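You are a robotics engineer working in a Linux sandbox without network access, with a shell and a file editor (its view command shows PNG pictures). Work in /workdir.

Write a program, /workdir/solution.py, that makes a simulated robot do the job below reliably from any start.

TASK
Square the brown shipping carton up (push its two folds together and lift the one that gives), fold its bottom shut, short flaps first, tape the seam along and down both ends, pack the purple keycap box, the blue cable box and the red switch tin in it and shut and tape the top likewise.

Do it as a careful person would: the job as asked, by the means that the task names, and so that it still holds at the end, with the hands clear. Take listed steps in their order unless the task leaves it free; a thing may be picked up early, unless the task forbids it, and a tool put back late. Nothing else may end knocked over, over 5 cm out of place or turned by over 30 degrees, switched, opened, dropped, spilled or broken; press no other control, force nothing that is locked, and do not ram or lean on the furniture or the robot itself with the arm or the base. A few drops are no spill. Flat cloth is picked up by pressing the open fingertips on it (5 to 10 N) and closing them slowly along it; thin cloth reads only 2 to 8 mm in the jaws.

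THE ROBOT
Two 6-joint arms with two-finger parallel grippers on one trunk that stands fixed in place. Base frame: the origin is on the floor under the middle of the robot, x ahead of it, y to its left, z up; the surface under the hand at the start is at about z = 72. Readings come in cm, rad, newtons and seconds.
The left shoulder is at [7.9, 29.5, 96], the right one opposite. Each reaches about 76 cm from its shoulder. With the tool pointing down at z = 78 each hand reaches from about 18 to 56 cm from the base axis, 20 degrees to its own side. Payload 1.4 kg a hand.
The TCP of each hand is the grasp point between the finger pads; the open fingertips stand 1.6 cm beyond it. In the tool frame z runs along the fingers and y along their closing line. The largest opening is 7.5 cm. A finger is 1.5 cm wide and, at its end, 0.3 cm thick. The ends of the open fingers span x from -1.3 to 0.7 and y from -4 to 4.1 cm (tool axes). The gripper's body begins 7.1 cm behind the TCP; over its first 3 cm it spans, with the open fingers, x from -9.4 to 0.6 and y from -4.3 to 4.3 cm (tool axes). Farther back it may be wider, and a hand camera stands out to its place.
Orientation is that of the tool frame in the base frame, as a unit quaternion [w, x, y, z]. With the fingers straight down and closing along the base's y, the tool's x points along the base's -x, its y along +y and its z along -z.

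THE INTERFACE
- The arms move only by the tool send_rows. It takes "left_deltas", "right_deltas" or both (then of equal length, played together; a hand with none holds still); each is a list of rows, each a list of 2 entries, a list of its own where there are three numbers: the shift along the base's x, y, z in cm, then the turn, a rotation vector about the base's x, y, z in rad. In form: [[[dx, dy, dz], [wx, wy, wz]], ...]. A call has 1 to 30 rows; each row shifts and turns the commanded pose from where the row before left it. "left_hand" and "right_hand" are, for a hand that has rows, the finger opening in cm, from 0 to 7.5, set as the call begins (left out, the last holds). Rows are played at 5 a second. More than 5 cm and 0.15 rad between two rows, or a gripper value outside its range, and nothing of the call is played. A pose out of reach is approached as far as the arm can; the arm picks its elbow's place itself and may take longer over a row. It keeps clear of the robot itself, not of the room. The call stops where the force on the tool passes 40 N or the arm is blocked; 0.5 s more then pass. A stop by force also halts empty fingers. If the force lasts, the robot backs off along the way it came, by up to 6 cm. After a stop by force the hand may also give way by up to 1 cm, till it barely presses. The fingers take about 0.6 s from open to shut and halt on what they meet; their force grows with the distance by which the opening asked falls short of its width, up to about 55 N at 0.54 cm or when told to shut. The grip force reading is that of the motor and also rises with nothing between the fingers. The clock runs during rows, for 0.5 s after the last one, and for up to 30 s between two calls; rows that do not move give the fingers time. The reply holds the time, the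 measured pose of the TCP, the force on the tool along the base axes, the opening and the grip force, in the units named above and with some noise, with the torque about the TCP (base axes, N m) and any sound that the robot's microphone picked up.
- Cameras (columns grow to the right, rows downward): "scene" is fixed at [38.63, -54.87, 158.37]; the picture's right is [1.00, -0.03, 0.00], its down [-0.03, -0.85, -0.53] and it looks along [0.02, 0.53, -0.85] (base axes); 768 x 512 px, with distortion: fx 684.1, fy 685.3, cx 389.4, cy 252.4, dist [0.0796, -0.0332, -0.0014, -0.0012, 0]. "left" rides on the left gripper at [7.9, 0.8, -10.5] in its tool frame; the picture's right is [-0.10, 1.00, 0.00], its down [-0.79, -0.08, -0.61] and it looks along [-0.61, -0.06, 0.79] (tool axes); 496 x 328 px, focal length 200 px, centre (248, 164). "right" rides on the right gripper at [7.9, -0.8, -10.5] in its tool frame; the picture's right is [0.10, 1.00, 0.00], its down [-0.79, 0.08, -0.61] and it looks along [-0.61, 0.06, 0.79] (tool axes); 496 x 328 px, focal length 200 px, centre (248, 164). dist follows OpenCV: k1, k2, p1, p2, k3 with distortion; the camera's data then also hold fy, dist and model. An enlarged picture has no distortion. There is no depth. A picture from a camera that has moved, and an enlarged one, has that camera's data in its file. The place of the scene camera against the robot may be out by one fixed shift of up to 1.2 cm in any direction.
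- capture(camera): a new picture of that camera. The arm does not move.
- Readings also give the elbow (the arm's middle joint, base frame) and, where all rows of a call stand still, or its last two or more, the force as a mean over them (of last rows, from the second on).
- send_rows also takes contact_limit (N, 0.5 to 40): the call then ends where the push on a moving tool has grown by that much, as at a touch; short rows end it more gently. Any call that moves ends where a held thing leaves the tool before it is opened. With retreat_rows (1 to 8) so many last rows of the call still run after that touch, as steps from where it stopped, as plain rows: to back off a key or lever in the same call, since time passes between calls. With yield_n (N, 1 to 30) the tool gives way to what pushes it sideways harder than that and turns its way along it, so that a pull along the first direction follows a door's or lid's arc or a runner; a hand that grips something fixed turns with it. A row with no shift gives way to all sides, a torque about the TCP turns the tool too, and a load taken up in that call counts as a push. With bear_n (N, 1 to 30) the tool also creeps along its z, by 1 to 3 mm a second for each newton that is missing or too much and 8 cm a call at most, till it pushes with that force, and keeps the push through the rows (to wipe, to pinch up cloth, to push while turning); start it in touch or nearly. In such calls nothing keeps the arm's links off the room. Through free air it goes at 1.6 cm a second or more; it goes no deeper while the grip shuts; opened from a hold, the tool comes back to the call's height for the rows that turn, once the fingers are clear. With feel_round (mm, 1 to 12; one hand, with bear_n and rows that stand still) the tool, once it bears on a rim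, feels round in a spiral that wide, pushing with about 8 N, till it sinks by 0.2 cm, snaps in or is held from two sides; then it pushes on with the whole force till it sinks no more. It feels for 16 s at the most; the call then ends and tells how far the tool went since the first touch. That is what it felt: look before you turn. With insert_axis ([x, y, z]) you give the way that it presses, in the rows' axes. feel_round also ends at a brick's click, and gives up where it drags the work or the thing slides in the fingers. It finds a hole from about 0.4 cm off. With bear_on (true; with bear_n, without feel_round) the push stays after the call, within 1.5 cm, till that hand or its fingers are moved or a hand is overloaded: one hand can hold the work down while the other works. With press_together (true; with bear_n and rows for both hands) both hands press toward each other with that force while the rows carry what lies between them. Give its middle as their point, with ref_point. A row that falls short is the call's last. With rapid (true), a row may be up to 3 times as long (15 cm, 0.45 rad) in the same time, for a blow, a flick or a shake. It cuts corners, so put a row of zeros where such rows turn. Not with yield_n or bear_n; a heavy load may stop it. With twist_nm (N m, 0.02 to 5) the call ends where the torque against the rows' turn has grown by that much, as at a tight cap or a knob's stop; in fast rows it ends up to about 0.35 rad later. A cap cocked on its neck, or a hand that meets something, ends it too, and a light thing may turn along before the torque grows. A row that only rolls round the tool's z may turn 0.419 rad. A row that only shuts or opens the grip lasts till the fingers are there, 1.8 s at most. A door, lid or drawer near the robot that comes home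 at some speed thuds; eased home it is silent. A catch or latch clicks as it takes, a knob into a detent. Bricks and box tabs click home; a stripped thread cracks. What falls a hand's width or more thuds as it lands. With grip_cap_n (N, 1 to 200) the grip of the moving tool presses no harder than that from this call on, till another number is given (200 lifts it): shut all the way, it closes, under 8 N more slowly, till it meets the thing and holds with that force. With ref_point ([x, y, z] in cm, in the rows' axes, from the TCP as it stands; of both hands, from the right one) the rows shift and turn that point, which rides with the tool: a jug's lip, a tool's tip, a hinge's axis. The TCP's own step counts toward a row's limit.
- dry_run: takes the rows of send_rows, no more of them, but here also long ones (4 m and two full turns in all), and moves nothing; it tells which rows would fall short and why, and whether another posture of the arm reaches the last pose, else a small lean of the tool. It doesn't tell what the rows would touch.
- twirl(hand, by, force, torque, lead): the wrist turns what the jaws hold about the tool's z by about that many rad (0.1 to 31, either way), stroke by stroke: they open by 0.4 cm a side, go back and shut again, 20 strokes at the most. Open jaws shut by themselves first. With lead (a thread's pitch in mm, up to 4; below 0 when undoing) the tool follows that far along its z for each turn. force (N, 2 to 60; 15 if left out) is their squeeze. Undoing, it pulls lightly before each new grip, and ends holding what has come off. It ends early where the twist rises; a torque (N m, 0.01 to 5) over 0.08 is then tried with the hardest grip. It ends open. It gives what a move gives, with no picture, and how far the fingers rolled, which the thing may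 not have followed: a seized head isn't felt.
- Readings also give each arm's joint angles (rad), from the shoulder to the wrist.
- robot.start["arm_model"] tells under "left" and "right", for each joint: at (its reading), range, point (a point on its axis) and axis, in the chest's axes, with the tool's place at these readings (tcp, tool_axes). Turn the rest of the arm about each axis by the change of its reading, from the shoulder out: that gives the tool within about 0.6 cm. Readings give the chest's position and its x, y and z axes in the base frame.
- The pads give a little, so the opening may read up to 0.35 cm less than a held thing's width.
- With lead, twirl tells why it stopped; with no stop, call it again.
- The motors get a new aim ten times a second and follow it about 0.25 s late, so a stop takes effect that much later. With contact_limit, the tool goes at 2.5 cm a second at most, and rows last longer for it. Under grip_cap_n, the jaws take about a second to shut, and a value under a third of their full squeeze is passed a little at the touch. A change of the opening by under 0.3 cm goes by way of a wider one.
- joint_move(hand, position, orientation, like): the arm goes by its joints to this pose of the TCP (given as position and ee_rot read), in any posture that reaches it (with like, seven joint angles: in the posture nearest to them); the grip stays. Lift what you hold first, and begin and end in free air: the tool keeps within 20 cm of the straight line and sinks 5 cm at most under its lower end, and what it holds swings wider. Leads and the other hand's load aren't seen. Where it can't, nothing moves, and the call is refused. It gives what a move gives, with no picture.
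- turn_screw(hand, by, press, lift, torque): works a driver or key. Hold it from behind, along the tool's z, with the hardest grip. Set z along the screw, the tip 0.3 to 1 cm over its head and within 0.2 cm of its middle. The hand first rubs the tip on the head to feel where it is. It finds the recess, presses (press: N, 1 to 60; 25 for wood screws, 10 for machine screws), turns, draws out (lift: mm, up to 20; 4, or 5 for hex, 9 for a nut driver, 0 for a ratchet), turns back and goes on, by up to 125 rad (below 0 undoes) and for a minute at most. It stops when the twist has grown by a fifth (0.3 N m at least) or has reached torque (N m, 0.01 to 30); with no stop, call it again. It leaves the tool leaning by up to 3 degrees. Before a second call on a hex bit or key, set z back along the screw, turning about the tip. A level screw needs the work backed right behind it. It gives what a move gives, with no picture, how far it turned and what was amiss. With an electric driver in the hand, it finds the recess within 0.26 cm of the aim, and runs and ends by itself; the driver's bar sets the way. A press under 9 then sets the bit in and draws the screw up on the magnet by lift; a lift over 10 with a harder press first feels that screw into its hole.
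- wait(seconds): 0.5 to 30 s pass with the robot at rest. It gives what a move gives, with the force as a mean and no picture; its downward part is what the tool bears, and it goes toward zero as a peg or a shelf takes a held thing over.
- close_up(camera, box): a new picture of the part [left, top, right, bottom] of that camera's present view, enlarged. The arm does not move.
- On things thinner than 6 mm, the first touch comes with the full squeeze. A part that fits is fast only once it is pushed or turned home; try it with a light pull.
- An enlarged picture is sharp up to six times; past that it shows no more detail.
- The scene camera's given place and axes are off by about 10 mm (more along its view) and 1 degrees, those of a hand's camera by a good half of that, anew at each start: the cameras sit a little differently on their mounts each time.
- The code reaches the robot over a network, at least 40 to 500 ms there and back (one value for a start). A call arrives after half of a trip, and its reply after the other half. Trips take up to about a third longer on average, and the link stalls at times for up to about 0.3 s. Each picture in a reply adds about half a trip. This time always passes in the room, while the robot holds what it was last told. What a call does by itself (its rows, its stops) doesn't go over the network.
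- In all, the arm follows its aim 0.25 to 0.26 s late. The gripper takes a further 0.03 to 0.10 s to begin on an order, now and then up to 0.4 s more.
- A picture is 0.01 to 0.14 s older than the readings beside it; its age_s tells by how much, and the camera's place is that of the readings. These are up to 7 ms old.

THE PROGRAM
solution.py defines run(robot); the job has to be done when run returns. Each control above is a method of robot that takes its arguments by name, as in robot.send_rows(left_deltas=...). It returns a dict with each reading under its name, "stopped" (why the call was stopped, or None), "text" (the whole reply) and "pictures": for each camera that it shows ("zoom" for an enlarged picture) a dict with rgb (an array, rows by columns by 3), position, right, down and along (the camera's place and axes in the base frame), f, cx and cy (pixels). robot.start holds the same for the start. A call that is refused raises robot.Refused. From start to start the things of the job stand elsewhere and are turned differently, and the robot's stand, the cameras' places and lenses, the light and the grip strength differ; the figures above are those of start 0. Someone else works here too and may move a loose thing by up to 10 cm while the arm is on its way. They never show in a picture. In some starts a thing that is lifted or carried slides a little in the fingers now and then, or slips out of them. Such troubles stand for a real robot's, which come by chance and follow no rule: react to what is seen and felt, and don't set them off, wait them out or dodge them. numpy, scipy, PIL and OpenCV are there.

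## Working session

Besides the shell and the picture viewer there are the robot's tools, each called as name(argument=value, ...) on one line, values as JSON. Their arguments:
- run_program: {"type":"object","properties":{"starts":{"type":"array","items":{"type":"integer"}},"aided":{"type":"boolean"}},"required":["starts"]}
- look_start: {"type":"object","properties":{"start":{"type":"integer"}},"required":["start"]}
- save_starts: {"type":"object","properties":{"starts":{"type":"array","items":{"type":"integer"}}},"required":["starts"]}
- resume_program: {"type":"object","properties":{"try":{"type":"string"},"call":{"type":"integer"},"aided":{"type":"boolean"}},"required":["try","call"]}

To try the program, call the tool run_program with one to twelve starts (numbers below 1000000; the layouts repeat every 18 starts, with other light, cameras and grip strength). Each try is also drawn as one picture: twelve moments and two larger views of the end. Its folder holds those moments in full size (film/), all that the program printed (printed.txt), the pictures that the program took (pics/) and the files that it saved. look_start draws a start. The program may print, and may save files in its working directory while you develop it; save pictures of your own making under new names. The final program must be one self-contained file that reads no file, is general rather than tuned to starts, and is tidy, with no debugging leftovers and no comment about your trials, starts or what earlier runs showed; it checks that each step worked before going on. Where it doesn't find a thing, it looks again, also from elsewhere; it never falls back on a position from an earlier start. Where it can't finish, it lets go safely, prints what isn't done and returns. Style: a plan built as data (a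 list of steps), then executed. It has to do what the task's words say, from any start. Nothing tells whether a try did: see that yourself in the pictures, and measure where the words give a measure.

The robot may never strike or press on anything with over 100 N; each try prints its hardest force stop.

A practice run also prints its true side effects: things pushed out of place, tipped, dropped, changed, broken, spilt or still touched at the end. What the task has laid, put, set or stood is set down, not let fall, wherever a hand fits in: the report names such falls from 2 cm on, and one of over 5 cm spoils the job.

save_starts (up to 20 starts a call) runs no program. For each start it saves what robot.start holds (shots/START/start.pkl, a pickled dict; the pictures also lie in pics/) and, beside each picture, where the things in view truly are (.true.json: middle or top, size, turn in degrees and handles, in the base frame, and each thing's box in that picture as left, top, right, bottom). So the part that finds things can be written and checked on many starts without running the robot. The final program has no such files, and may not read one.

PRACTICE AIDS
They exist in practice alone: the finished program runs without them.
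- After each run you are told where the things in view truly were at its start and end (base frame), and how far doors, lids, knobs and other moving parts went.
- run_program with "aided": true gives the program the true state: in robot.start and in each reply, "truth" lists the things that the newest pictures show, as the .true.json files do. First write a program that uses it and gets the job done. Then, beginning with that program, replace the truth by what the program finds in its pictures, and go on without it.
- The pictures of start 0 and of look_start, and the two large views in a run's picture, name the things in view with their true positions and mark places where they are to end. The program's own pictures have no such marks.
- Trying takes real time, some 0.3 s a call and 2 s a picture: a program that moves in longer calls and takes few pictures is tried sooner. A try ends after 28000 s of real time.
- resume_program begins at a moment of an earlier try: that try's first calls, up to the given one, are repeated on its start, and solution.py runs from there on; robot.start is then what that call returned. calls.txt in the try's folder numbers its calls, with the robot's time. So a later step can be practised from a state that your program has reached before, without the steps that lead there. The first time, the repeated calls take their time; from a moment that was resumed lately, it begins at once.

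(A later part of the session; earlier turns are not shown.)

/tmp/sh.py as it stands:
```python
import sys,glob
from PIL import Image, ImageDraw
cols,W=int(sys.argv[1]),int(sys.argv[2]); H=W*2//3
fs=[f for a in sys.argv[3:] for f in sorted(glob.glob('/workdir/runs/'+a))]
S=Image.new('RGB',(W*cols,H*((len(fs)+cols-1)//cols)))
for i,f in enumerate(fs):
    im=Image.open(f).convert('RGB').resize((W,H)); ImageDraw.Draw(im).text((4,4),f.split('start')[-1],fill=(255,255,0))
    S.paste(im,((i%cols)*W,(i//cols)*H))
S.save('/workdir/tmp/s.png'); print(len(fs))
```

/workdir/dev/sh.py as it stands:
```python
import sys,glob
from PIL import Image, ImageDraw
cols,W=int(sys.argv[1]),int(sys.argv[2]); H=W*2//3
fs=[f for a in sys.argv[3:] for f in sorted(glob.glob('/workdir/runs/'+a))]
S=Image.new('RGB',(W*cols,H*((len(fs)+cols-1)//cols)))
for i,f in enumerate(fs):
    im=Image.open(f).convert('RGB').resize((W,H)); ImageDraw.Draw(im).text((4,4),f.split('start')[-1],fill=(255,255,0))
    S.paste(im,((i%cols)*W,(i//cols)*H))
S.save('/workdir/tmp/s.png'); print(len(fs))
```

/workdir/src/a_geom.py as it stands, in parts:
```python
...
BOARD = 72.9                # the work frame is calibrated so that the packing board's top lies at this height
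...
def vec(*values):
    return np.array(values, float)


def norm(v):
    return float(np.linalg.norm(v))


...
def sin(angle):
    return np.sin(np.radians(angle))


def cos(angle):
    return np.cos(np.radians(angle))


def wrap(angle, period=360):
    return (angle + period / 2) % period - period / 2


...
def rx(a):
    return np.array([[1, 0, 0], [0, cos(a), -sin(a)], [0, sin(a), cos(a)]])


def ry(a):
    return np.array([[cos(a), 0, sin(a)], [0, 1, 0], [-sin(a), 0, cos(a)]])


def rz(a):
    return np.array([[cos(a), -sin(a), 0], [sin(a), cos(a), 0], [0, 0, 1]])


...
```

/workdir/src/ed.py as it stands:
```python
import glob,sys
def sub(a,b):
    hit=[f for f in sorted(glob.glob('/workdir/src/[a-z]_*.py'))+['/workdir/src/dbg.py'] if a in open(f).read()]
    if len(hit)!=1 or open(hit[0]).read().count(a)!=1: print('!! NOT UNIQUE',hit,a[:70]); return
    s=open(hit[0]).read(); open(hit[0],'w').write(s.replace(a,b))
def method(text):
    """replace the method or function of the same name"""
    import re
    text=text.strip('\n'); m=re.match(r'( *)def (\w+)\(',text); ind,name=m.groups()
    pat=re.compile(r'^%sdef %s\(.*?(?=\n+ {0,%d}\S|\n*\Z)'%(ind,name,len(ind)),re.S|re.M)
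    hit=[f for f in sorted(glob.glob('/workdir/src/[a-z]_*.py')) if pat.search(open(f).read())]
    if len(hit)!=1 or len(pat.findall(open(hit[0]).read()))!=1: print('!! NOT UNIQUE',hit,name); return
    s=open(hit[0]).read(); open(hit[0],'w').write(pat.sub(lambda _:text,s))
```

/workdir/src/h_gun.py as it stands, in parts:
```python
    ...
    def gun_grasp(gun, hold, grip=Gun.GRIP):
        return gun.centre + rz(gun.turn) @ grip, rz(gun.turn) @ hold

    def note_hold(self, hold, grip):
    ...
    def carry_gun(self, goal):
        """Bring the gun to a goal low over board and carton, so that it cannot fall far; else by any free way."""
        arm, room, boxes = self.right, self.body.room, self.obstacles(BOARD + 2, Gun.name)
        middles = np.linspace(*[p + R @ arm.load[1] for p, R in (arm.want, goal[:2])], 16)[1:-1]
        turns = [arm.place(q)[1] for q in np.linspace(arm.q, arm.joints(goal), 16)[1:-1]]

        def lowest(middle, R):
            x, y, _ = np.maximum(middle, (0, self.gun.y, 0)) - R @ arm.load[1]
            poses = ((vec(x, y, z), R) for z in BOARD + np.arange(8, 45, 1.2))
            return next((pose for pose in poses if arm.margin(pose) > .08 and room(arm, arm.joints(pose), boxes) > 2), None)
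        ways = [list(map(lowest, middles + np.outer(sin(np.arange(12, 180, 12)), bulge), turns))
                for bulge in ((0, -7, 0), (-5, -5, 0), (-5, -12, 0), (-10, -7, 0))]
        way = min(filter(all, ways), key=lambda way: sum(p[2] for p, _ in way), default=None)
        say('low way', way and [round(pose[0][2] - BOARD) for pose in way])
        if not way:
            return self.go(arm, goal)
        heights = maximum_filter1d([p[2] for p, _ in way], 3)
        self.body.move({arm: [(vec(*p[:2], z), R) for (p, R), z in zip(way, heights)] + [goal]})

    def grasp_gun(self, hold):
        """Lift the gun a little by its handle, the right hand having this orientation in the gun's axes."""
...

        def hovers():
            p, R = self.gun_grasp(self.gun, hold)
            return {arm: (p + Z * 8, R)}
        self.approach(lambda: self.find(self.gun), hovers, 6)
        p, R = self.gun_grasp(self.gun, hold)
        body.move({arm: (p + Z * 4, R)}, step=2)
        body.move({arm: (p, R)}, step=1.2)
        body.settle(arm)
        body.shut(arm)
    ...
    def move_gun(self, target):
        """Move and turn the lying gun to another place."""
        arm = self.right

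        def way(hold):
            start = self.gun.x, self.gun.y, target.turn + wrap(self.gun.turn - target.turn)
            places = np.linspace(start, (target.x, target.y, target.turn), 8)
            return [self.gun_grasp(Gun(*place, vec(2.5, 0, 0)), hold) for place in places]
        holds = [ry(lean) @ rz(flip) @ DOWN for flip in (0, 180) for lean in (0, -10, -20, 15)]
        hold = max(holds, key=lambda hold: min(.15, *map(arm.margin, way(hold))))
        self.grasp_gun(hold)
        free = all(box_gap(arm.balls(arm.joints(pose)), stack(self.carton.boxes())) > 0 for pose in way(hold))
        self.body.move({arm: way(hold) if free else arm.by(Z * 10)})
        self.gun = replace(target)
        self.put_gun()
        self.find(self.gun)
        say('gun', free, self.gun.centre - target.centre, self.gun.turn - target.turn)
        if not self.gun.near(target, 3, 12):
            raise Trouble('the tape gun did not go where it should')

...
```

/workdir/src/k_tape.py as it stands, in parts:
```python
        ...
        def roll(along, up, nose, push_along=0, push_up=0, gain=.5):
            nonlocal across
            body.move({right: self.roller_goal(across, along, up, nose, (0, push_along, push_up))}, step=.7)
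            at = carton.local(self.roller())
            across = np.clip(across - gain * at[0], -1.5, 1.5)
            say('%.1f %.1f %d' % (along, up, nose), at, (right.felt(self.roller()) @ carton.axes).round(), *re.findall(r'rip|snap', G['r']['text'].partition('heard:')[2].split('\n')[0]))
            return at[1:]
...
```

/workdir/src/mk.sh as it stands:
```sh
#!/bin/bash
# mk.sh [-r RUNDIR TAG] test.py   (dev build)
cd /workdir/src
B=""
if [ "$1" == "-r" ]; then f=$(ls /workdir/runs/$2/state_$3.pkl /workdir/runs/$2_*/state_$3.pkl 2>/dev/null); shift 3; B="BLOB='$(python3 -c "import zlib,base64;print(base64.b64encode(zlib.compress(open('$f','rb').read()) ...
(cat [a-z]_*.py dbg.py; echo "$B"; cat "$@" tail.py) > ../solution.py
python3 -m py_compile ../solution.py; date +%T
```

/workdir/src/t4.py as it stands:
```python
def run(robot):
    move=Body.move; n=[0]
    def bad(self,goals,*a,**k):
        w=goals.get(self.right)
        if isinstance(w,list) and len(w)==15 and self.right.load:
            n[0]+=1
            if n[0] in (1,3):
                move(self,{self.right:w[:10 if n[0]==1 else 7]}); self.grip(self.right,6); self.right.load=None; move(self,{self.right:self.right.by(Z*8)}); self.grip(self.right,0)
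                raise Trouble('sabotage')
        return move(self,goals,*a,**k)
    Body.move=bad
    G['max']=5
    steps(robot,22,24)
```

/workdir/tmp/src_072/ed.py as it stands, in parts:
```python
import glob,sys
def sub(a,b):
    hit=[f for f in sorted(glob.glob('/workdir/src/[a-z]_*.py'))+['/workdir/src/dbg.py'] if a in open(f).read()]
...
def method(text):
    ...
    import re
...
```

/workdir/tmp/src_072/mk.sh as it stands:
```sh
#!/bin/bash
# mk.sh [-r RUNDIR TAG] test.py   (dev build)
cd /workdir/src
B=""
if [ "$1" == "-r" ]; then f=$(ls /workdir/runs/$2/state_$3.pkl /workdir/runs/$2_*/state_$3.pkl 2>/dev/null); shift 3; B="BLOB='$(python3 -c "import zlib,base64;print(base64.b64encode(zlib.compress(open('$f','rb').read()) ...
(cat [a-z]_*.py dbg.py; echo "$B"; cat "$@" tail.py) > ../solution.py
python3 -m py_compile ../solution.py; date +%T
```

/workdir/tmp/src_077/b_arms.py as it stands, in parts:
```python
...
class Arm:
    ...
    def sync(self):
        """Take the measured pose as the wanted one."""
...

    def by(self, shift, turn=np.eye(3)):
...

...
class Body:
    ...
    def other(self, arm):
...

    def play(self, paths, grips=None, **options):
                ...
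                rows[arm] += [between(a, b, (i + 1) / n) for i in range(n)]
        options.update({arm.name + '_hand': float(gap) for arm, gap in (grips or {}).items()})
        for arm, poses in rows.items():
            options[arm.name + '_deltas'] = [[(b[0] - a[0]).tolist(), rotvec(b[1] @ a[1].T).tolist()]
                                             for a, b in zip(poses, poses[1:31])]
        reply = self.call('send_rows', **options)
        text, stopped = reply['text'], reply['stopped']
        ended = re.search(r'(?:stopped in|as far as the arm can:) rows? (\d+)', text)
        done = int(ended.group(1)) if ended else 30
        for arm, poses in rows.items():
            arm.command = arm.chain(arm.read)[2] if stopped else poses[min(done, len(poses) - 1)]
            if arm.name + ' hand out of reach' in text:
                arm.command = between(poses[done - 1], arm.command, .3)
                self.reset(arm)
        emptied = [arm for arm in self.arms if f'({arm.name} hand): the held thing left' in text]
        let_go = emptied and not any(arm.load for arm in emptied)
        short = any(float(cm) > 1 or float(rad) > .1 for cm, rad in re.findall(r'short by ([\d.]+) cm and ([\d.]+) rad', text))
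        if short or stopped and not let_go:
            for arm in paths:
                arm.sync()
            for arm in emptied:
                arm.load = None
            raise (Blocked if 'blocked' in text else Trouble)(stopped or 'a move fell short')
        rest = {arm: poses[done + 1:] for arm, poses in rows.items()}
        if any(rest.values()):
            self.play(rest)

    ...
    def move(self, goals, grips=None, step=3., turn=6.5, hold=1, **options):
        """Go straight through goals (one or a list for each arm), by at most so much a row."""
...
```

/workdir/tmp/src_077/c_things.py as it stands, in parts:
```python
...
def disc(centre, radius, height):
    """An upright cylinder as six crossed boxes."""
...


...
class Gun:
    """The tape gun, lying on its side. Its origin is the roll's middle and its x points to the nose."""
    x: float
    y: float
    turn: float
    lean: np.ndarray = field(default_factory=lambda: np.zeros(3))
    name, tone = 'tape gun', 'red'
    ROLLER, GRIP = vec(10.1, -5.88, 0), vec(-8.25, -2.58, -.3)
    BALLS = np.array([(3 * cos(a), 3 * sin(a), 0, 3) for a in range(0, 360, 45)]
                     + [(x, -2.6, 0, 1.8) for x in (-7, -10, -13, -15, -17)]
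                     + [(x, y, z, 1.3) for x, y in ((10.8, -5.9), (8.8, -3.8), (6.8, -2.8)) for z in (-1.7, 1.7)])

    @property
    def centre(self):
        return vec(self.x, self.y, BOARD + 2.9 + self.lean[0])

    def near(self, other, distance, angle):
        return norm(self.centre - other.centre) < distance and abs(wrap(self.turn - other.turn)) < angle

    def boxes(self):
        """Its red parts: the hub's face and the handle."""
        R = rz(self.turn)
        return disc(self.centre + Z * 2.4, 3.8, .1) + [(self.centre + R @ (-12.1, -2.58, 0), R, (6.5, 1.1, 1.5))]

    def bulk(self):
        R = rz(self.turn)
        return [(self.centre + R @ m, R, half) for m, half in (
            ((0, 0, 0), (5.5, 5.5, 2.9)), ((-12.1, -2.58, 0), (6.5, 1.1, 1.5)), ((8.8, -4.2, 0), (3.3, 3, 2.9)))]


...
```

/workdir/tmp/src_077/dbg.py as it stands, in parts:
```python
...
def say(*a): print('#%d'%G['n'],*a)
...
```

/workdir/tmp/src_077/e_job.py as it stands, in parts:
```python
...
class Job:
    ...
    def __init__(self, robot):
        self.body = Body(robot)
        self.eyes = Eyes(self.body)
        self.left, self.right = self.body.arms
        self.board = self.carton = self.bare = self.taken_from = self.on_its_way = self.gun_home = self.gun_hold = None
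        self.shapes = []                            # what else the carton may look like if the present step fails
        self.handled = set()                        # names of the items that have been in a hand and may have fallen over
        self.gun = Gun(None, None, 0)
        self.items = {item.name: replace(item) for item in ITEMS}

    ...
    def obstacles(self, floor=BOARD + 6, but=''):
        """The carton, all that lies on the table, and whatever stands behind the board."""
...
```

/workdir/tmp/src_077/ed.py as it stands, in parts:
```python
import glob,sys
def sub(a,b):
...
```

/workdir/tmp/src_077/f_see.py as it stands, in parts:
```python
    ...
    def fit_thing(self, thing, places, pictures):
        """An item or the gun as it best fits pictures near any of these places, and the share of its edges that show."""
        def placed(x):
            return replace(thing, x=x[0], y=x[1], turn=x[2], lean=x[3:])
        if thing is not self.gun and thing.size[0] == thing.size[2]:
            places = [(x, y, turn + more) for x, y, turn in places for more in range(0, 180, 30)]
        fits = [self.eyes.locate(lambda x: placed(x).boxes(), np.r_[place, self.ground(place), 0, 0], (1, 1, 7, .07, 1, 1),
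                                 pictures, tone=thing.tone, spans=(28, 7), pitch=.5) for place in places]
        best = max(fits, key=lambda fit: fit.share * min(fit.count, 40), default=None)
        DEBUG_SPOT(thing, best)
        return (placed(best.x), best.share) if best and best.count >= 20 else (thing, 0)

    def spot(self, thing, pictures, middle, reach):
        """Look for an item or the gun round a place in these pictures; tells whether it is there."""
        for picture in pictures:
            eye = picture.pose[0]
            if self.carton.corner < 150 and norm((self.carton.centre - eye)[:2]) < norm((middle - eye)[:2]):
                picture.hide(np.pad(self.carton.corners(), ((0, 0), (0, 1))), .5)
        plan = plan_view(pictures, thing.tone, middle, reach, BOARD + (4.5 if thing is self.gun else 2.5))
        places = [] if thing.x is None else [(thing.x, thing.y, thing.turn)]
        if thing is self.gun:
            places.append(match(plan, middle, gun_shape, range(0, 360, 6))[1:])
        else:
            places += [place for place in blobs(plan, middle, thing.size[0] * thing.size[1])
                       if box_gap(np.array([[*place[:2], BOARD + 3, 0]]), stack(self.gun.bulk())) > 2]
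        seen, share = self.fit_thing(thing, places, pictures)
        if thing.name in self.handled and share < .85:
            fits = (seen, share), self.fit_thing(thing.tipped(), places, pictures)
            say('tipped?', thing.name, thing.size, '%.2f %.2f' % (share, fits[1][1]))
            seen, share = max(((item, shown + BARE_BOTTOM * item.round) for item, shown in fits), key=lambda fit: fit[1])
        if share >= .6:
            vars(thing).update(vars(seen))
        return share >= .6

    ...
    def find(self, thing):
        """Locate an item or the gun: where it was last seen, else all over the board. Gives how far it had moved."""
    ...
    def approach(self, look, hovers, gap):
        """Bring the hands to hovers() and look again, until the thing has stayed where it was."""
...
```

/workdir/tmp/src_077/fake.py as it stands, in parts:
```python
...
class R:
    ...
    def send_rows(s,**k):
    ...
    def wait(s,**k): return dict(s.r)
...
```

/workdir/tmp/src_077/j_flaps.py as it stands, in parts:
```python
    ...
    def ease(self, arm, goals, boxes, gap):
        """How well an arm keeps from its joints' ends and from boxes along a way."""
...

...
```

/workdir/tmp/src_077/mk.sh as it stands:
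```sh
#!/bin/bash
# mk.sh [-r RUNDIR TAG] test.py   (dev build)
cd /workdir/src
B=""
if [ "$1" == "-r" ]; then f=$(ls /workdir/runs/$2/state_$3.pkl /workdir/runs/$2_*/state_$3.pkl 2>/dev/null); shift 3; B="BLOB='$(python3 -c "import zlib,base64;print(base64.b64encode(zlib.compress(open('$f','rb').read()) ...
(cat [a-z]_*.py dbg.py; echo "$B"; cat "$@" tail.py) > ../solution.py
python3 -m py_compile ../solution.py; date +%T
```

View /workdir/tmp/s.png

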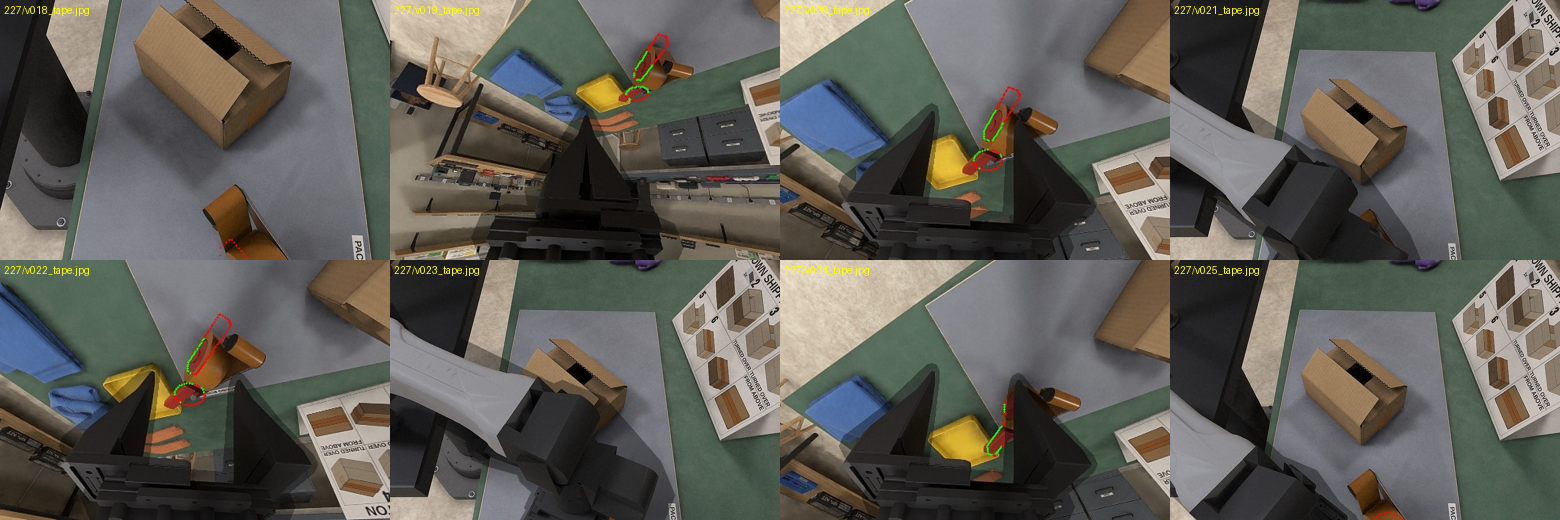

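```bash
cd /workdir/src; cat > /tmp/e.py <<'E'
from ed import *
sub('''    """The tape gun, lying on its side. Its origin is the roll's middle and its x points to the nose."""''',
'''    """The tape gun, on its side or, after a fall, on the edge of its roll. Its x points from the roll's middle to the nose."""''')
sub('''    name, tone = 'tape gun', 'red'
''','''    on_edge: bool = False
    name, tone, round = 'tape gun', 'red', False
''')
sub('''        return vec(self.x, self.y, BOARD + 2.9 + self.lean[0])

    def near(self, other, distance, angle):
        return norm(self.centre - other.centre) < distance and abs(wrap(self.turn - other.turn)) < angle
''','''        return vec(self.x, self.y, BOARD + (5.5 if self.on_edge else 2.9) + self.lean[0])

    @property
    def axes(self):
        return rz(self.turn) @ (ry(8 * self.lean[1] - 20) @ rx(-90) if self.on_edge else np.eye(3))

    def tipped(self):
        return replace(self, on_edge=not self.on_edge)

    def near(self, other, distance, angle):
        return norm(self.centre - other.centre) < distance and abs(wrap(self.turn - other.turn)) < angle and not self.on_edge
''')
sub('''        R = rz(self.turn)
        return disc(self.centre + Z * 2.4, 3.8, .1) + [(self.centre + R @ (-12.1, -2.58, 0), R, (6.5, 1.1, 1.5))]

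    def bulk(self):
        R = rz(self.turn)
        return [(self.centre + R @ m, R, half) for m, half in (''','''        parts = disc(Z * 2.4, 3.8, .1) + [((-12.1, -2.58, 0), np.eye(3), (6.5, 1.1, 1.5))]
        return [(self.centre + self.axes @ middle, self.axes @ R, half) for middle, R, half in parts]

    def bulk(self):
        return [(self.centre + self.axes @ middle, self.axes, half) for middle, half in (''')
sub('''        return gun.centre + rz(gun.turn) @ grip, rz(gun.turn) @ hold
''','''        return gun.centre + gun.axes @ grip, gun.axes @ rx(30 * gun.on_edge) @ hold
''')
sub('''        if thing is not self.gun and thing.size[0] == thing.size[2]:
            places = [(x, y, turn + more) for x, y, turn in places for more in range(0, 180, 30)]
''','''        if isinstance(thing, Item) and thing.size[0] == thing.size[2]:
            places = [(x, y, turn + more) for x, y, turn in places for more in range(0, 180, 30)]
        if isinstance(thing, Gun) and thing.on_edge:
            places = [(x - back * cos(turn), y - back * sin(turn), turn + more)
                      for x, y, turn in places for back, more in ((0, 0), (4, 0), (7, 180), (11, 180))]
''')
sub('''        def hovers():
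            p, R = self.gun_grasp(self.gun, hold)
            return {arm: (p + Z * 8, R)}
        self.approach(lambda: self.find(self.gun), hovers, 6)
        p, R = self.gun_grasp(self.gun, hold)
        body.move({arm: (p + Z * 4, R)}, step=2)
        body.move({arm: (p, R)}, step=1.2)
''','''        def short(by):
            p, R = self.gun_grasp(self.gun, hold)
            return {arm: (p + R @ hold[2] * by, R)}
        self.approach(lambda: self.find(self.gun), lambda: short(8), 6)
        body.move(short(4), step=2)
        body.move(short(0), step=1.2)
''')
sub('''        def way(hold):
            start = self.gun.x''','''        def way(hold):
            if self.gun.on_edge:
                return [self.gun_grasp(self.gun, hold), self.gun_grasp(target, hold)]
            start = self.gun.x''')
sub('''        hold = max(holds, key=lambda hold: min(.15, *map(arm.margin, way(hold))))
        self.grasp_gun(hold)
''','''        table = self.obstacles(BOARD - 1, Gun.name)
        hold = max(holds, key=lambda hold: self.ease(arm, way(hold), table, 6) if self.gun.on_edge
                   else min(.15, *map(arm.margin, way(hold))))
        self.grasp_gun(hold)
''')
sub('way(hold) if free else arm.by(Z * 10)','way(hold) if free and not self.gun.on_edge else arm.by(Z * 8)')
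sub('''        middles = np.linspace(*[p + R''','''        self.handled.add(Gun.name)
        middles = np.linspace(*[p + R''')
sub('# names of the items that have been in a hand','# names of the things that have been in a hand')
E
PYTHONPATH=.:$PYTHONPATH python3 /tmp/e.py; ./mk.sh -r 077_start227 21 t4.py
```

```text
13:41:46
```

resume_program(try="runs/077_start227", call=604, aided=true)

```text
start 227: the program ran to its end; ended at 1324 s after 102 calls; force stops 1, the hardest at 40 N; side effects: order tape gun is still touched; picture: runs/082_start227/film.png
truly, at the start (base frame, cm): brown shipping carton middle [46.7, -13.6, 73.1], turned -46.0 degrees; purple keycap box middle [43.1, 14.8, 74.4], turned -11.0 degrees; brown shipping carton inside top [43.7, -16.5, 80.7], turned -46.0 degrees; blue cable box middle [54.8, 18.5, 74.6], turned -67.0 degrees; red switch tin middle [33.4, 6.0, 75.0], turned 11.0 degrees; brown shipping carton left bottom flap middle [38.7, -17.1, 73.7], turned to 0.0 degrees (shut 90.0, open 0.0); brown shipping carton front bottom flap middle [40.5, -19.5, 73.1], turned to 0.0 degrees (shut 90.0, open 0.0); brown shipping carton left wall middle [44.7, -11.4, 73.7], turned to 2.0 degrees (shut 90.0, open 0.0); packing board middle [48.0, -19.9, 72.4], turned -92.0 degrees; brown shipping carton left top flap middle [50.6, -5.7, 73.7], turned to 0.0 degrees (shut 90.0, open 0.0); brown shipping carton back bottom flap middle [50.9, -30.4, 74.0], turned to 0.0 degrees (shut 90.0, open 0.0); brown shipping carton front top flap middle [53.0, -7.6, 73.1], turned to 0.0 degrees (shut 90.0, open 0.0); brown shipping carton back wall middle [57.1, -24.4, 74.0], turned to 178.0 degrees (shut 90.0, open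 0.0); brown shipping carton right bottom flap middle [53.2, -32.3, 73.3], turned to -0.0 degrees (shut 90.0, open 0.0); brown shipping carton right wall middle [59.2, -26.6, 73.3], turned to 2.0 degrees (shut 90.0, open 0.0); brown shipping carton back top flap middle [63.3, -18.4, 74.0], turned to 0.0 degrees (shut 90.0, open 0.0)
truly, at the end (base frame, cm): brown shipping carton middle [51.1, -10.1, 77.9], turned -42.0 degrees; red tape gun middle [20.9, -45.3, 94.2], turned 131.0 degrees; folded purple t-shirt middle [39.5, 54.9, 75.1], turned -89.0 degrees; folded purple t-shirt middle [39.2, 55.2, 73.0], turned -91.0 degrees; brown shipping carton back top flap middle [42.9, -19.3, 85.0], turned to 52.4 degrees (shut 90.0, open 0.0); brown shipping carton back wall middle [40.9, -21.5, 77.9], turned to 90.1 degrees (shut 90.0, open 0.0)
truly, parts that move: brown shipping carton left bottom flap turns from 90 (shut) to 0 (open) degrees: 0 at the start, 0 to 89.7 on the way, 89.7 at the end; brown shipping carton front bottom flap turns from 90 (shut) to 0 (open) degrees: 0 at the start, 0 to 89.9 on the way, 89.9 at the end; brown shipping carton left wall turns from 90 (shut) to 0 (open) degrees: 2 at the start, 2 to 89.9 on the way, 89.9 at the end; brown shipping carton left top flap turns from 90 (shut) to 0 (open) degrees: 0 at the start, 0 to 90 on the way, 87.1 at the end; brown shipping carton back bottom flap turns from 90 (shut) to 0 (open) degrees: 0 at the start, 0 to 89.8 on the way, 89.8 at the end; brown shipping carton front top flap turns from 90 (shut) to 0 (open) degrees: 0 at the start, 0 to 85.8 on the way, 50.2 at the end; brown shipping carton back wall turns from 90 (shut) to 0 (open) degrees: 178 at the start, 90.1 to 178 on the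 way, 90.1 at the end; brown shipping carton right bottom flap turns from 90 (shut) to 0 (open) degrees: -0 at the start, -0 to 89.7 on the way, 89.7 at the end
clock None T [ 46.  -15.8  77.9] 48 t90 w90 b 89? 89? 89? 89? t 87? 52 87? 50?
#645 stopped in row 2 (left hand): the force on the tool passed its limit at 40 N (the readings [('seal', 1911), ('tape', 1852), ('carry_gun', 1394)]
#664 'Gun' object has no attribute 'size' [('seal', 1907), ('turn_gun', 1459), ('have_gun_at', 1450)]
#676 'Gun' object has no attribute 'size' [('seal', 1907), ('turn_gun', 1459), ('have_gun_at', 1450)]
#688 'Gun' object has no attribute 'size' [('seal', 1907), ('turn_gun', 1459), ('have_gun_at', 1450)]
#700 'Gun' object has no attribute 'size' [('seal', 1907), ('turn_gun', 1459), ('have_gun_at', 1450)]
FAIL #703 RuntimeError('too many troubles') [('run', 2244), ('steps', 2227), ('attempt', 2134), ('DEBUG_TROUBLE', 2217)] T [ 46.  -15.8  77.9] 48 t90 w90 b 89? 89? 89? 89? t 87? 52 87? 50?
```

```bash
cd /workdir; grep -vE "^#[0-9]+ (see|-?[0-9.]+ (-?[0-9.]+ -?[0-9]+ )?\[)" runs/082_start227/log.txt | cut -c1-130 | head -44; grep -n "def DEBUG_SPOT" -A9 src/dbg.py
```

```text
#605 STEP 22 tape the top
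#641 low way [8, 8, 9, 10, 12, 12, 13, 14, 15, 16, 18, 26, 27, 28]
  [645] stopped in row 2 (left hand): the force on the tool passed its limit at 40 N (the readings are from after the stop); the c
Could not tape the top: stopped in row 2 (left hand): the force on the tool passed its limit at 40 N (the readings are from after 
#645 TROUBLE #645 stopped in row 2 (left hand): the force on the tool passed its limit at 40 N (the readings [('seal', 1911), ('ta
  [654] left hand out of reach, approached as far as the arm can: row 22 (row 22: the arm can't take that pose from this posture; 
Could not get clear: a move fell short
#664 spot tape [ 34.4 -53.4 143.2  -0.    0.    0. ] 0.42 42 [20.8, -45.2, 94.5] 132.0
#664 spot tape [ 36.2 -55.2 132.6  -0.   -1.1   0. ] 0.50 62 [20.8, -45.2, 94.5] 132.0
Could not tape the top: 'Gun' object has no attribute 'size'
#664 TROUBLE #664 'Gun' object has no attribute 'size' [('seal', 1907), ('turn_gun', 1459), ('have_gun_at', 1450)] T [ 46.  -15.8 
#676 spot tape [ 33.3 -52.5 143.9  -0.    0.    0. ] 0.42 42 [20.8, -45.1, 93.9] 132.0
#676 spot tape [ 35.3 -54.1 132.9  -0.   -1.3   0. ] 0.50 62 [20.8, -45.1, 93.9] 132.0
Could not tape the top: 'Gun' object has no attribute 'size'
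#676 TROUBLE #676 'Gun' object has no attribute 'size' [('seal', 1907), ('turn_gun', 1459), ('have_gun_at', 1450)] T [ 46.  -15.8 
#688 spot tape [ 33.9 -53.1 143.6  -0.    0.    0. ] 0.43 43 [20.8, -45.2, 94.2] 132.0
#688 spot tape [ 35.8 -54.8 132.7  -0.   -1.1   0. ] 0.51 63 [20.8, -45.2, 94.2] 132.0
Could not tape the top: 'Gun' object has no attribute 'size'
#688 TROUBLE #688 'Gun' object has no attribute 'size' [('seal', 1907), ('turn_gun', 1459), ('have_gun_at', 1450)] T [ 46.  -15.8 
#700 spot tape [ 34.2 -53.4 143.2  -0.    0.    0. ] 0.44 44 [20.9, -45.3, 94.2] 131.0
#700 spot tape [ 36.2 -55.2 132.6  -0.   -1.1   0. ] 0.51 63 [20.9, -45.3, 94.2] 131.0
Could not tape the top: 'Gun' object has no attribute 'size'
#700 TROUBLE #700 'Gun' object has no attribute 'size' [('seal', 1907), ('turn_gun', 1459), ('have_gun_at', 1450)] T [ 46.  -15.8 
57:def DEBUG_SPOT(thing,fit):
58-    t=G['T'].get(thing.name,G['T'].get('red '+thing.name,{}))
59-    if fit is None: say('spot',thing.name,'none'); return
60-    bad=fit.share<.75 or (t and norm(fit.x[:2]-vec(*t['centre'][:2])-(rz(t['yaw'])[:2,:2]@(3.25,.78) if 'gun' in thing.name else 0))>1.1)
61-    if bad or G.get('v'): say('spot',thing.name[:4],fit.x,'%.2f'%fit.share,fit.count,t.get('centre'),t.get('yaw')); keep(thing.name[:4])
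62-def DEBUG_CARTON(c,fit,pics):
63-    say('see',c.centre,'%d w%d'%(c.turn,c.corner),c.flaps.round(),'%.2f'%fit.share,fit.count,truth()); keep('c%d'%G['n'])
64-def DEBUG_TROUBLE(job):
65-    import traceback,sys
66-    e=sys.exc_info()[1]; G.setdefault('tr',[]).append('#%d %s %s'%(G['n'],str(e)[:90],[(f.name,f.lineno) for f in traceback.extract_tb(e.__traceback__)[1:4]]))
```

```bash
cd /workdir; grep -E "\[(645|654)\]" runs/082_start227/log.txt | cut -c1-330; grep -E "TROUBLE.*left hand\): the held" runs/07[57]*/log.txt | cut -c1-60; python3 - <<'E'
import glob,re,subprocess
a=[]
for f in glob.glob('runs/07[57]*/log.txt'):
    for n in re.findall(r'#(\d+) TROUBLE.*left hand\): the held',open(f).read()):
        a.append(sorted(glob.glob(f[:-7]+'v*fail%s.jpg'%n))[1][5:])
subprocess.run(['python3','dev/sh.py','5','310','082_start227/v*fail645*']+a[:7])
E
```

```text
  [645] stopped in row 2 (left hand): the force on the tool passed its limit at 40 N (the readings are from after the stop); the commanded pose is now the measured one
  [654] left hand out of reach, approached as far as the arm can: row 22 (row 22: the arm can't take that pose from this posture; short by 3.1 cm and 0.07 rad)
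runs/075_start213/log.txt:#510 TROUBLE #510 stopped in row 1
runs/077_start212/log.txt:#122 TROUBLE #122 stopped in row 5
runs/077_start213/log.txt:#487 TROUBLE #487 stopped in row 1
runs/077_start215/log.txt:#417 TROUBLE #417 stopped in row 5
runs/077_start227/log.txt:#95 TROUBLE #95 stopped in row 5 (
8
```

View /workdir/tmp/s.png

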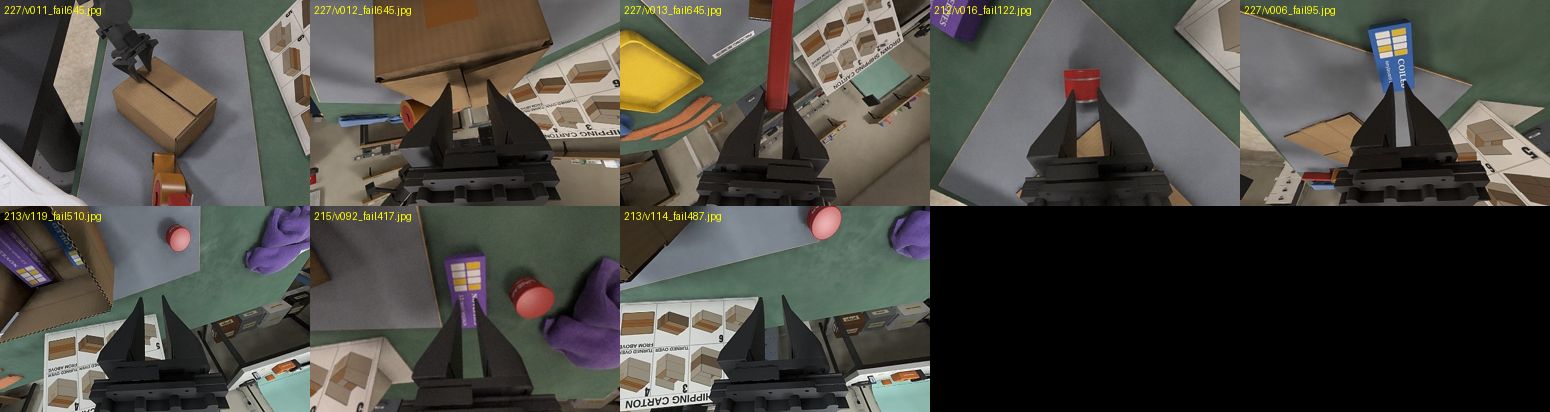

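```bash
cd /workdir; grep -n "contact_limit\|twist_nm" src/[a-z]_*.py | cut -c1-170; grep -h "stopped" runs/07[57]*/log.txt | grep "^  \[" | sed -E 's/\[[0-9]+\]//; s/row [0-9]+/row/' | cut -c1-110 | sort | uniq -c; cat > solution.py <<'E'
def run(robot):
    def show(t, r): print(t, r['left_position'], r['left_wrist_force'], r['right_position'], r['stopped'])
    dn=lambda d,n:[[[0,0,-d],[0,0,0]]]*n
    z=robot.start['left_position'][2]
    show('press', robot.send_rows(left_deltas=dn((z-70.5)/20,20)+dn(0,4), left_hand=0))
    show('wait', robot.wait(seconds=1))
    for i in range(2):
        r=robot.send_rows(right_deltas=dn(1.6,30), right_hand=0); show('right', r)
        if r['stopped']: break
    print(r['text'][:400])
    show('wait', robot.wait(seconds=1))
    show('up 10', robot.send_rows(left_deltas=dn(-1,10)+dn(0,4)))
E
```

```text
      1    heard: thud | stopped in row (left hand): the held thing left the tool; the commanded pose is now the measu
      1    heard: thud | stopped in row (right hand): the held thing left the tool; the commanded pose is now the meas
      2    stopped in row (left hand): the force on the tool passed its limit at 40 N (the readings are from after the
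      4    stopped in row (left hand): the held thing left the tool; the commanded pose is now the measured one
      1    stopped in row (right hand): the arm was blocked (hand on something outside); the commanded pose is now the
      1    stopped in row (right hand): the arm was blocked; the commanded pose is now the measured one
      1    stopped in row (right hand): the force on the tool passed its limit at 40 N (the readings are from after th
      1    stopped in row (right hand): the held thing left the tool; the commanded pose is now the measured one
```

run_program(starts=[0], aided=true)

```text
start 0: the program ran to its end; ended at 17 s after 6 calls; force stops 1, the hardest at 44 N; side effects: order carton left is still touched; picture: runs/083_start0/film.png
truly, at the start (base frame, cm): brown shipping carton middle [34.6, -6.6, 73.1], turned -4.0 degrees; purple keycap box middle [26.4, 23.6, 74.4], turned -135.0 degrees; brown shipping carton inside top [34.2, -10.8, 80.7], turned -4.0 degrees; blue cable box middle [37.0, 18.3, 74.7], turned -94.0 degrees; red switch tin middle [52.0, 24.0, 75.0], turned 99.0 degrees; brown shipping carton left wall middle [31.6, -6.4, 73.7], turned to 2.0 degrees (shut 90.0, open 0.0); brown shipping carton left bottom flap middle [30.9, -14.6, 73.7], turned to 0.0 degrees (shut 90.0, open 0.0); brown shipping carton left top flap middle [32.2, 1.8, 73.7], turned to 0.0 degrees (shut 90.0, open 0.0); brown shipping carton front bottom flap middle [33.9, -15.2, 73.1], turned to 0.0 degrees (shut 90.0, open 0.0); packing board middle [36.2, -11.7, 72.4], turned -90.0 degrees; brown shipping carton front top flap middle [35.2, 2.0, 73.1], turned to 0.0 degrees (shut 90.0, open 0.0); brown shipping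 carton back wall middle [49.5, -7.8, 74.0], turned to 178.0 degrees (shut 90.0, open 0.0); brown shipping carton back bottom flap middle [48.8, -16.4, 74.0], turned to 0.0 degrees (shut 90.0, open 0.0); brown shipping carton back top flap middle [50.2, 0.8, 74.0], turned to 0.0 degrees (shut 90.0, open 0.0); red tape gun middle [34.7, -40.5, 75.8], turned 5.0 degrees; folded purple t-shirt middle [29.5, 59.9, 75.1], turned -89.0 degrees
truly, at the end (base frame, cm): brown shipping carton middle [34.6, -6.6, 73.1], turned -4.0 degrees; purple keycap box middle [26.4, 23.6, 74.4], turned -135.0 degrees; brown shipping carton inside top [34.2, -10.8, 80.7], turned -4.0 degrees; blue cable box middle [37.0, 18.3, 74.7], turned -94.0 degrees; red switch tin middle [52.0, 24.0, 75.0], turned 99.0 degrees; brown shipping carton left wall middle [31.6, -6.4, 73.7], turned to 2.0 degrees (shut 90.0, open 0.0); brown shipping carton left bottom flap middle [30.9, -14.6, 73.7], turned to 0.0 degrees (shut 90.0, open 0.0); brown shipping carton front bottom flap middle [33.9, -15.2, 73.1], turned to 0.0 degrees (shut 90.0, open 0.0); packing board middle [36.2, -11.7, 72.4], turned -90.0 degrees; brown shipping carton left top flap middle [32.2, 1.8, 73.7], turned to 0.0 degrees (shut 90.0, open 0.0); brown shipping carton front top flap middle [35.2, 2.0, 73.1], turned to 0.0 degrees (shut 90.0, open 0.0); brown shipping carton back wall middle [49.5, -7.8, 74.0], turned to 178.0 degrees (shut 90.0, open 0.0); brown shipping carton back bottom flap middle [48.8, -16.4, 74.0], turned to 0.0 degrees (shut 90.0, open 0.0); brown shipping carton back top flap middle [50.2, 0.8, 74.0], turned to 0.0 degrees (shut 90.0, open 0.0); red tape gun middle [34.7, -40.5, 75.8], turned 5.0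 degrees; folded purple t-shirt middle [29.5, 59.9, 75.1], turned -89.0 degrees
truly, parts that move: brown shipping carton left wall turns from 90 (shut) to 0 (open) degrees: 2 at the start, 2 to 2 on the way, 2 at the end; brown shipping carton left bottom flap turns from 90 (shut) to 0 (open) degrees: 0 at the start, 0 to 0 on the way, 0 at the end; brown shipping carton left top flap turns from 90 (shut) to 0 (open) degrees: 0 at the start, 0 to 0 on the way, 0 at the end; brown shipping carton front bottom flap turns from 90 (shut) to 0 (open) degrees: 0 at the start, 0 to 0 on the way, 0 at the end; brown shipping carton front top flap turns from 90 (shut) to 0 (open) degrees: 0 at the start, 0 to 0 on the way, 0 at the end; brown shipping carton back wall turns from 90 (shut) to 0 (open) degrees: 178 at the start, 178 to 178 on the way, 178 at the end; brown shipping carton back bottom flap turns from 90 (shut) to 0 (open) degrees: 0 at the start, 0 to 0 on the way, 0 at the end; brown shipping carton back top flap turns from 90 (shut) to 0 (open) degrees: 0 at the start, 0 to 0 on the way, 0 at the end
press [32.96, 21.41, 76.69] [1.4, 0.5, 4.6] [25.86, -8.09, 99.06] stopped in row 22 (left hand): the force on the tool passed its limit at 44 N (the readings are from after the stop); the commanded pose is now the measured one
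wait [32.96, 21.4, 76.71] [0.9, 1.0, 4.2] [25.86, -8.09, 99.06] None
right [32.96, 21.39, 76.71] [1.4, 1.0, 3.1] [25.83, -7.73, 75.38] None
right [32.95, 21.39, 76.71] [1.5, 0.9, 3.1] [25.82, -7.73, 75.38] None
clock: 11.8
left_position: [32.95, 21.39, 76.71]
left_ee_rot: [-0.016, 0.002, 1.0, -0.007]
left_wrist_force: [1.5, 0.9, 3.1]
left_ft_torque: [0.02, -0.03, 0.03]
left_finger_gap: 0.0
left_grasp_force: 0.2
left_joint angles: [0.258, 0.541, 0.0, 2.068, 0.562, 1.55, 0.255]
left_elbow: [21.08, 26.01, 118.6]
right_position: [25.82, -7.73, 75.38]
right_ee_rot: [-0.002, -0.005, 1.0, 0.004]
right_wrist_for
wait [32.95, 21.38, 76.71] [1.5, 1.7, 3.7] [25.82, -7.73, 75.38] None
up 10 [32.25, 21.66, 85.42] [-0.7, 0.9, -1.0] [25.82, -7.72, 75.38] None
```

```bash
cd /workdir; cat > solution.py <<'E'
def run(robot):
    def show(t, r): print(t, r['left_position'], r['left_wrist_force'], r['right_position'], (r['stopped'] or '')[:60])
    dn=lambda d,n:[[[0,0,-d],[0,0,0]]]*n
    z=robot.start['left_position'][2]
    show('press', robot.send_rows(left_deltas=dn((z-74.2)/20,20)+dn(0,4), left_hand=0))
    show('wait', robot.wait(seconds=1))
    robot.send_rows(right_deltas=[[[1.3,-.5,0],[0,0,0]]]*10)
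    r=robot.send_rows(right_deltas=dn(1.5,30), right_hand=0); show('right', r)
    show('wait', robot.wait(seconds=1))
    show('up 10', robot.send_rows(left_deltas=dn(-1,10)+dn(0,4)))
E
```

```text
(no output)
```

run_program(starts=[0], aided=true)

```text
start 0: the program ran to its end; ended at 21 s after 6 calls; force stops 1, the hardest at 45 N; side effects: order carton back bottom is still touched; picture: runs/084_start0/film.png
truly, at the start (base frame, cm): brown shipping carton middle [34.6, -6.6, 73.1], turned -4.0 degrees; purple keycap box middle [26.4, 23.6, 74.4], turned -135.0 degrees; brown shipping carton inside top [34.2, -10.8, 80.7], turned -4.0 degrees; blue cable box middle [37.0, 18.3, 74.7], turned -94.0 degrees; red switch tin middle [52.0, 24.0, 75.0], turned 99.0 degrees; brown shipping carton left wall middle [31.6, -6.4, 73.7], turned to 2.0 degrees (shut 90.0, open 0.0); brown shipping carton left bottom flap middle [30.9, -14.6, 73.7], turned to 0.0 degrees (shut 90.0, open 0.0); brown shipping carton left top flap middle [32.2, 1.8, 73.7], turned to 0.0 degrees (shut 90.0, open 0.0); brown shipping carton front bottom flap middle [33.9, -15.2, 73.1], turned to 0.0 degrees (shut 90.0, open 0.0); packing board middle [36.2, -11.7, 72.4], turned -90.0 degrees; brown shipping carton front top flap middle [35.2, 2.0, 73.1], turned to 0.0 degrees (shut 90.0, open 0.0); brown shipping carton back wall middle [49.5, -7.8, 74.0], turned to 178.0 degrees (shut 90.0, open 0.0); brown shipping carton back bottom flap middle [48.8, -16.4, 74.0], turned to 0.0 degrees (shut 90.0, open 0.0); brown shipping carton back top flap middle [50.2, 0.8, 74.0], turned to 0.0 degrees (shut 90.0, open 0.0); red tape gun middle [34.7, -40.5, 75.8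], turned 5.0 degrees; folded purple t-shirt middle [29.5, 59.9, 75.1], turned -89.0 degrees
truly, at the end (base frame, cm): brown shipping carton middle [34.6, -6.6, 73.1], turned -4.0 degrees; purple keycap box middle [26.4, 23.6, 74.4], turned -135.0 degrees; brown shipping carton inside top [34.2, -10.8, 80.7], turned -4.0 degrees; blue cable box middle [37.1, 18.3, 74.7], turned -94.0 degrees; red switch tin middle [52.0, 24.0, 75.0], turned 99.0 degrees; packing board middle [36.2, -11.7, 72.4], turned -90.0 degrees; brown shipping carton front bottom flap middle [33.9, -15.2, 73.1], turned to 0.2 degrees (shut 90.0, open 0.0); brown shipping carton left bottom flap middle [30.9, -14.6, 73.7], turned to 0.0 degrees (shut 90.0, open 0.0); brown shipping carton left wall middle [31.6, -6.4, 73.7], turned to 2.0 degrees (shut 90.0, open 0.0); brown shipping carton back bottom flap middle [48.8, -16.4, 74.0], turned to 0.4 degrees (shut 90.0, open 0.0); brown shipping carton back wall middle [49.5, -7.8, 74.0], turned to 178.0 degrees (shut 90.0, open 0.0); brown shipping carton front top flap middle [35.2, 2.0, 73.1], turned to 0.0 degrees (shut 90.0, open 0.0); brown shipping carton left top flap middle [32.2, 1.8, 73.7], turned to 0.0 degrees (shut 90.0, open 0.0); brown shipping carton back top flap middle [50.2, 0.8, 74.0], turned to 0.0 degrees (shut 90.0, open 0.0); red tape gun middle [34.7, -40.5, 75.8], turned 5.0 degrees; carton leaflet middle [75.8, -13.4, 85.3], turned -76.0 degrees
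truly, parts that move: brown shipping carton left wall turns from 90 (shut) to 0 (open) degrees: 2 at the start, 2 to 2 on the way, 2 at the end; brown shipping carton left bottom flap turns from 90 (shut) to 0 (open) degrees: 0 at the start, 0 to 0 on the way, 0 at the end; brown shipping carton left top flap turns from 90 (shut) to 0 (open) degrees: 0 at the start, 0 to 0 on the way, 0 at the end; brown shipping carton front bottom flap turns from 90 (shut) to 0 (open) degrees: 0 at the start, 0 to 0.2 on the way, 0.2 at the end; brown shipping carton front top flap turns from 90 (shut) to 0 (open) degrees: 0 at the start, 0 to 0 on the way, 0 at the end; brown shipping carton back wall turns from 90 (shut) to 0 (open) degrees: 178 at the start, 178 to 178 on the way, 178 at the end; brown shipping carton back bottom flap turns from 90 (shut) to 0 (open) degrees: 0 at the start, 0 to 0.4 on the way, 0.4 at the end; brown shipping carton back top flap turns from 90 (shut) to 0 (open) degrees: 0 at the start, 0 to 0 on the way, 0 at the end
press [33.11, 21.31, 76.66] [-3.7, 1.5, 18.7] [25.86, -8.09, 99.06] 
wait [33.12, 21.3, 76.65] [-4.0, 1.5, 18.9] [25.86, -8.09, 99.06] 
right [33.14, 21.21, 76.76] [-0.7, 0.9, 2.4] [39.21, -12.56, 75.76] stopped in row 24 (right hand): the force on the tool passed
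wait [33.14, 21.2, 76.77] [0.6, 0.0, 2.4] [39.22, -12.58, 75.8] 
up 10 [32.52, 21.41, 85.77] [-0.4, 0.5, -1.7] [39.21, -12.58, 75.8]
```

```bash
cd /workdir/src; cat > /tmp/e.py <<'E'
from ed import *
sub('''        done = int(ended.group(1)) if ended else 30
''','''        done = int(ended.group(1)) if ended else 30
        if stopped:                                 # a stop also resets the command of a hand that holds still
            rows = {arm: rows.get(arm, [arm.command] * max(map(len, rows.values()))) for arm in self.arms}
''')
sub('''            for arm in paths:
                arm.sync()''','''            for arm in rows:
                arm.sync()''')
sub("say('tipped?', thing.name, thing.size, ","say('tipped?', thing.name, ")
E
PYTHONPATH=.:$PYTHONPATH python3 /tmp/e.py; cd ..; cat > solution.py <<'E'
def run(robot):
    def show(t, r): print(t, r['left_position'], r['left_wrist_force'], r['right_position'], (r['stopped'] or '')[:60], 'out of reach' in r['text'])
    dn=lambda d,n:[[[0,0,-d],[0,0,0]]]*n
    z=robot.start['left_position'][2]
    show('press', robot.send_rows(left_deltas=dn((z-74.2)/20,20)+dn(0,4), left_hand=0))
    r=robot.send_rows(right_deltas=[[[3,-.5,1],[0,0,0]]]*20); show('far', r)
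    show('wait', robot.wait(seconds=1))
    show('jm', robot.joint_move(hand='right',position=r['right_position'],orientation=r['right_ee_rot']))
    show('wait', robot.wait(seconds=1))
    show('up 10', robot.send_rows(left_deltas=dn(-1,10)+dn(0,4)))
E
```

```text
(no output)
```

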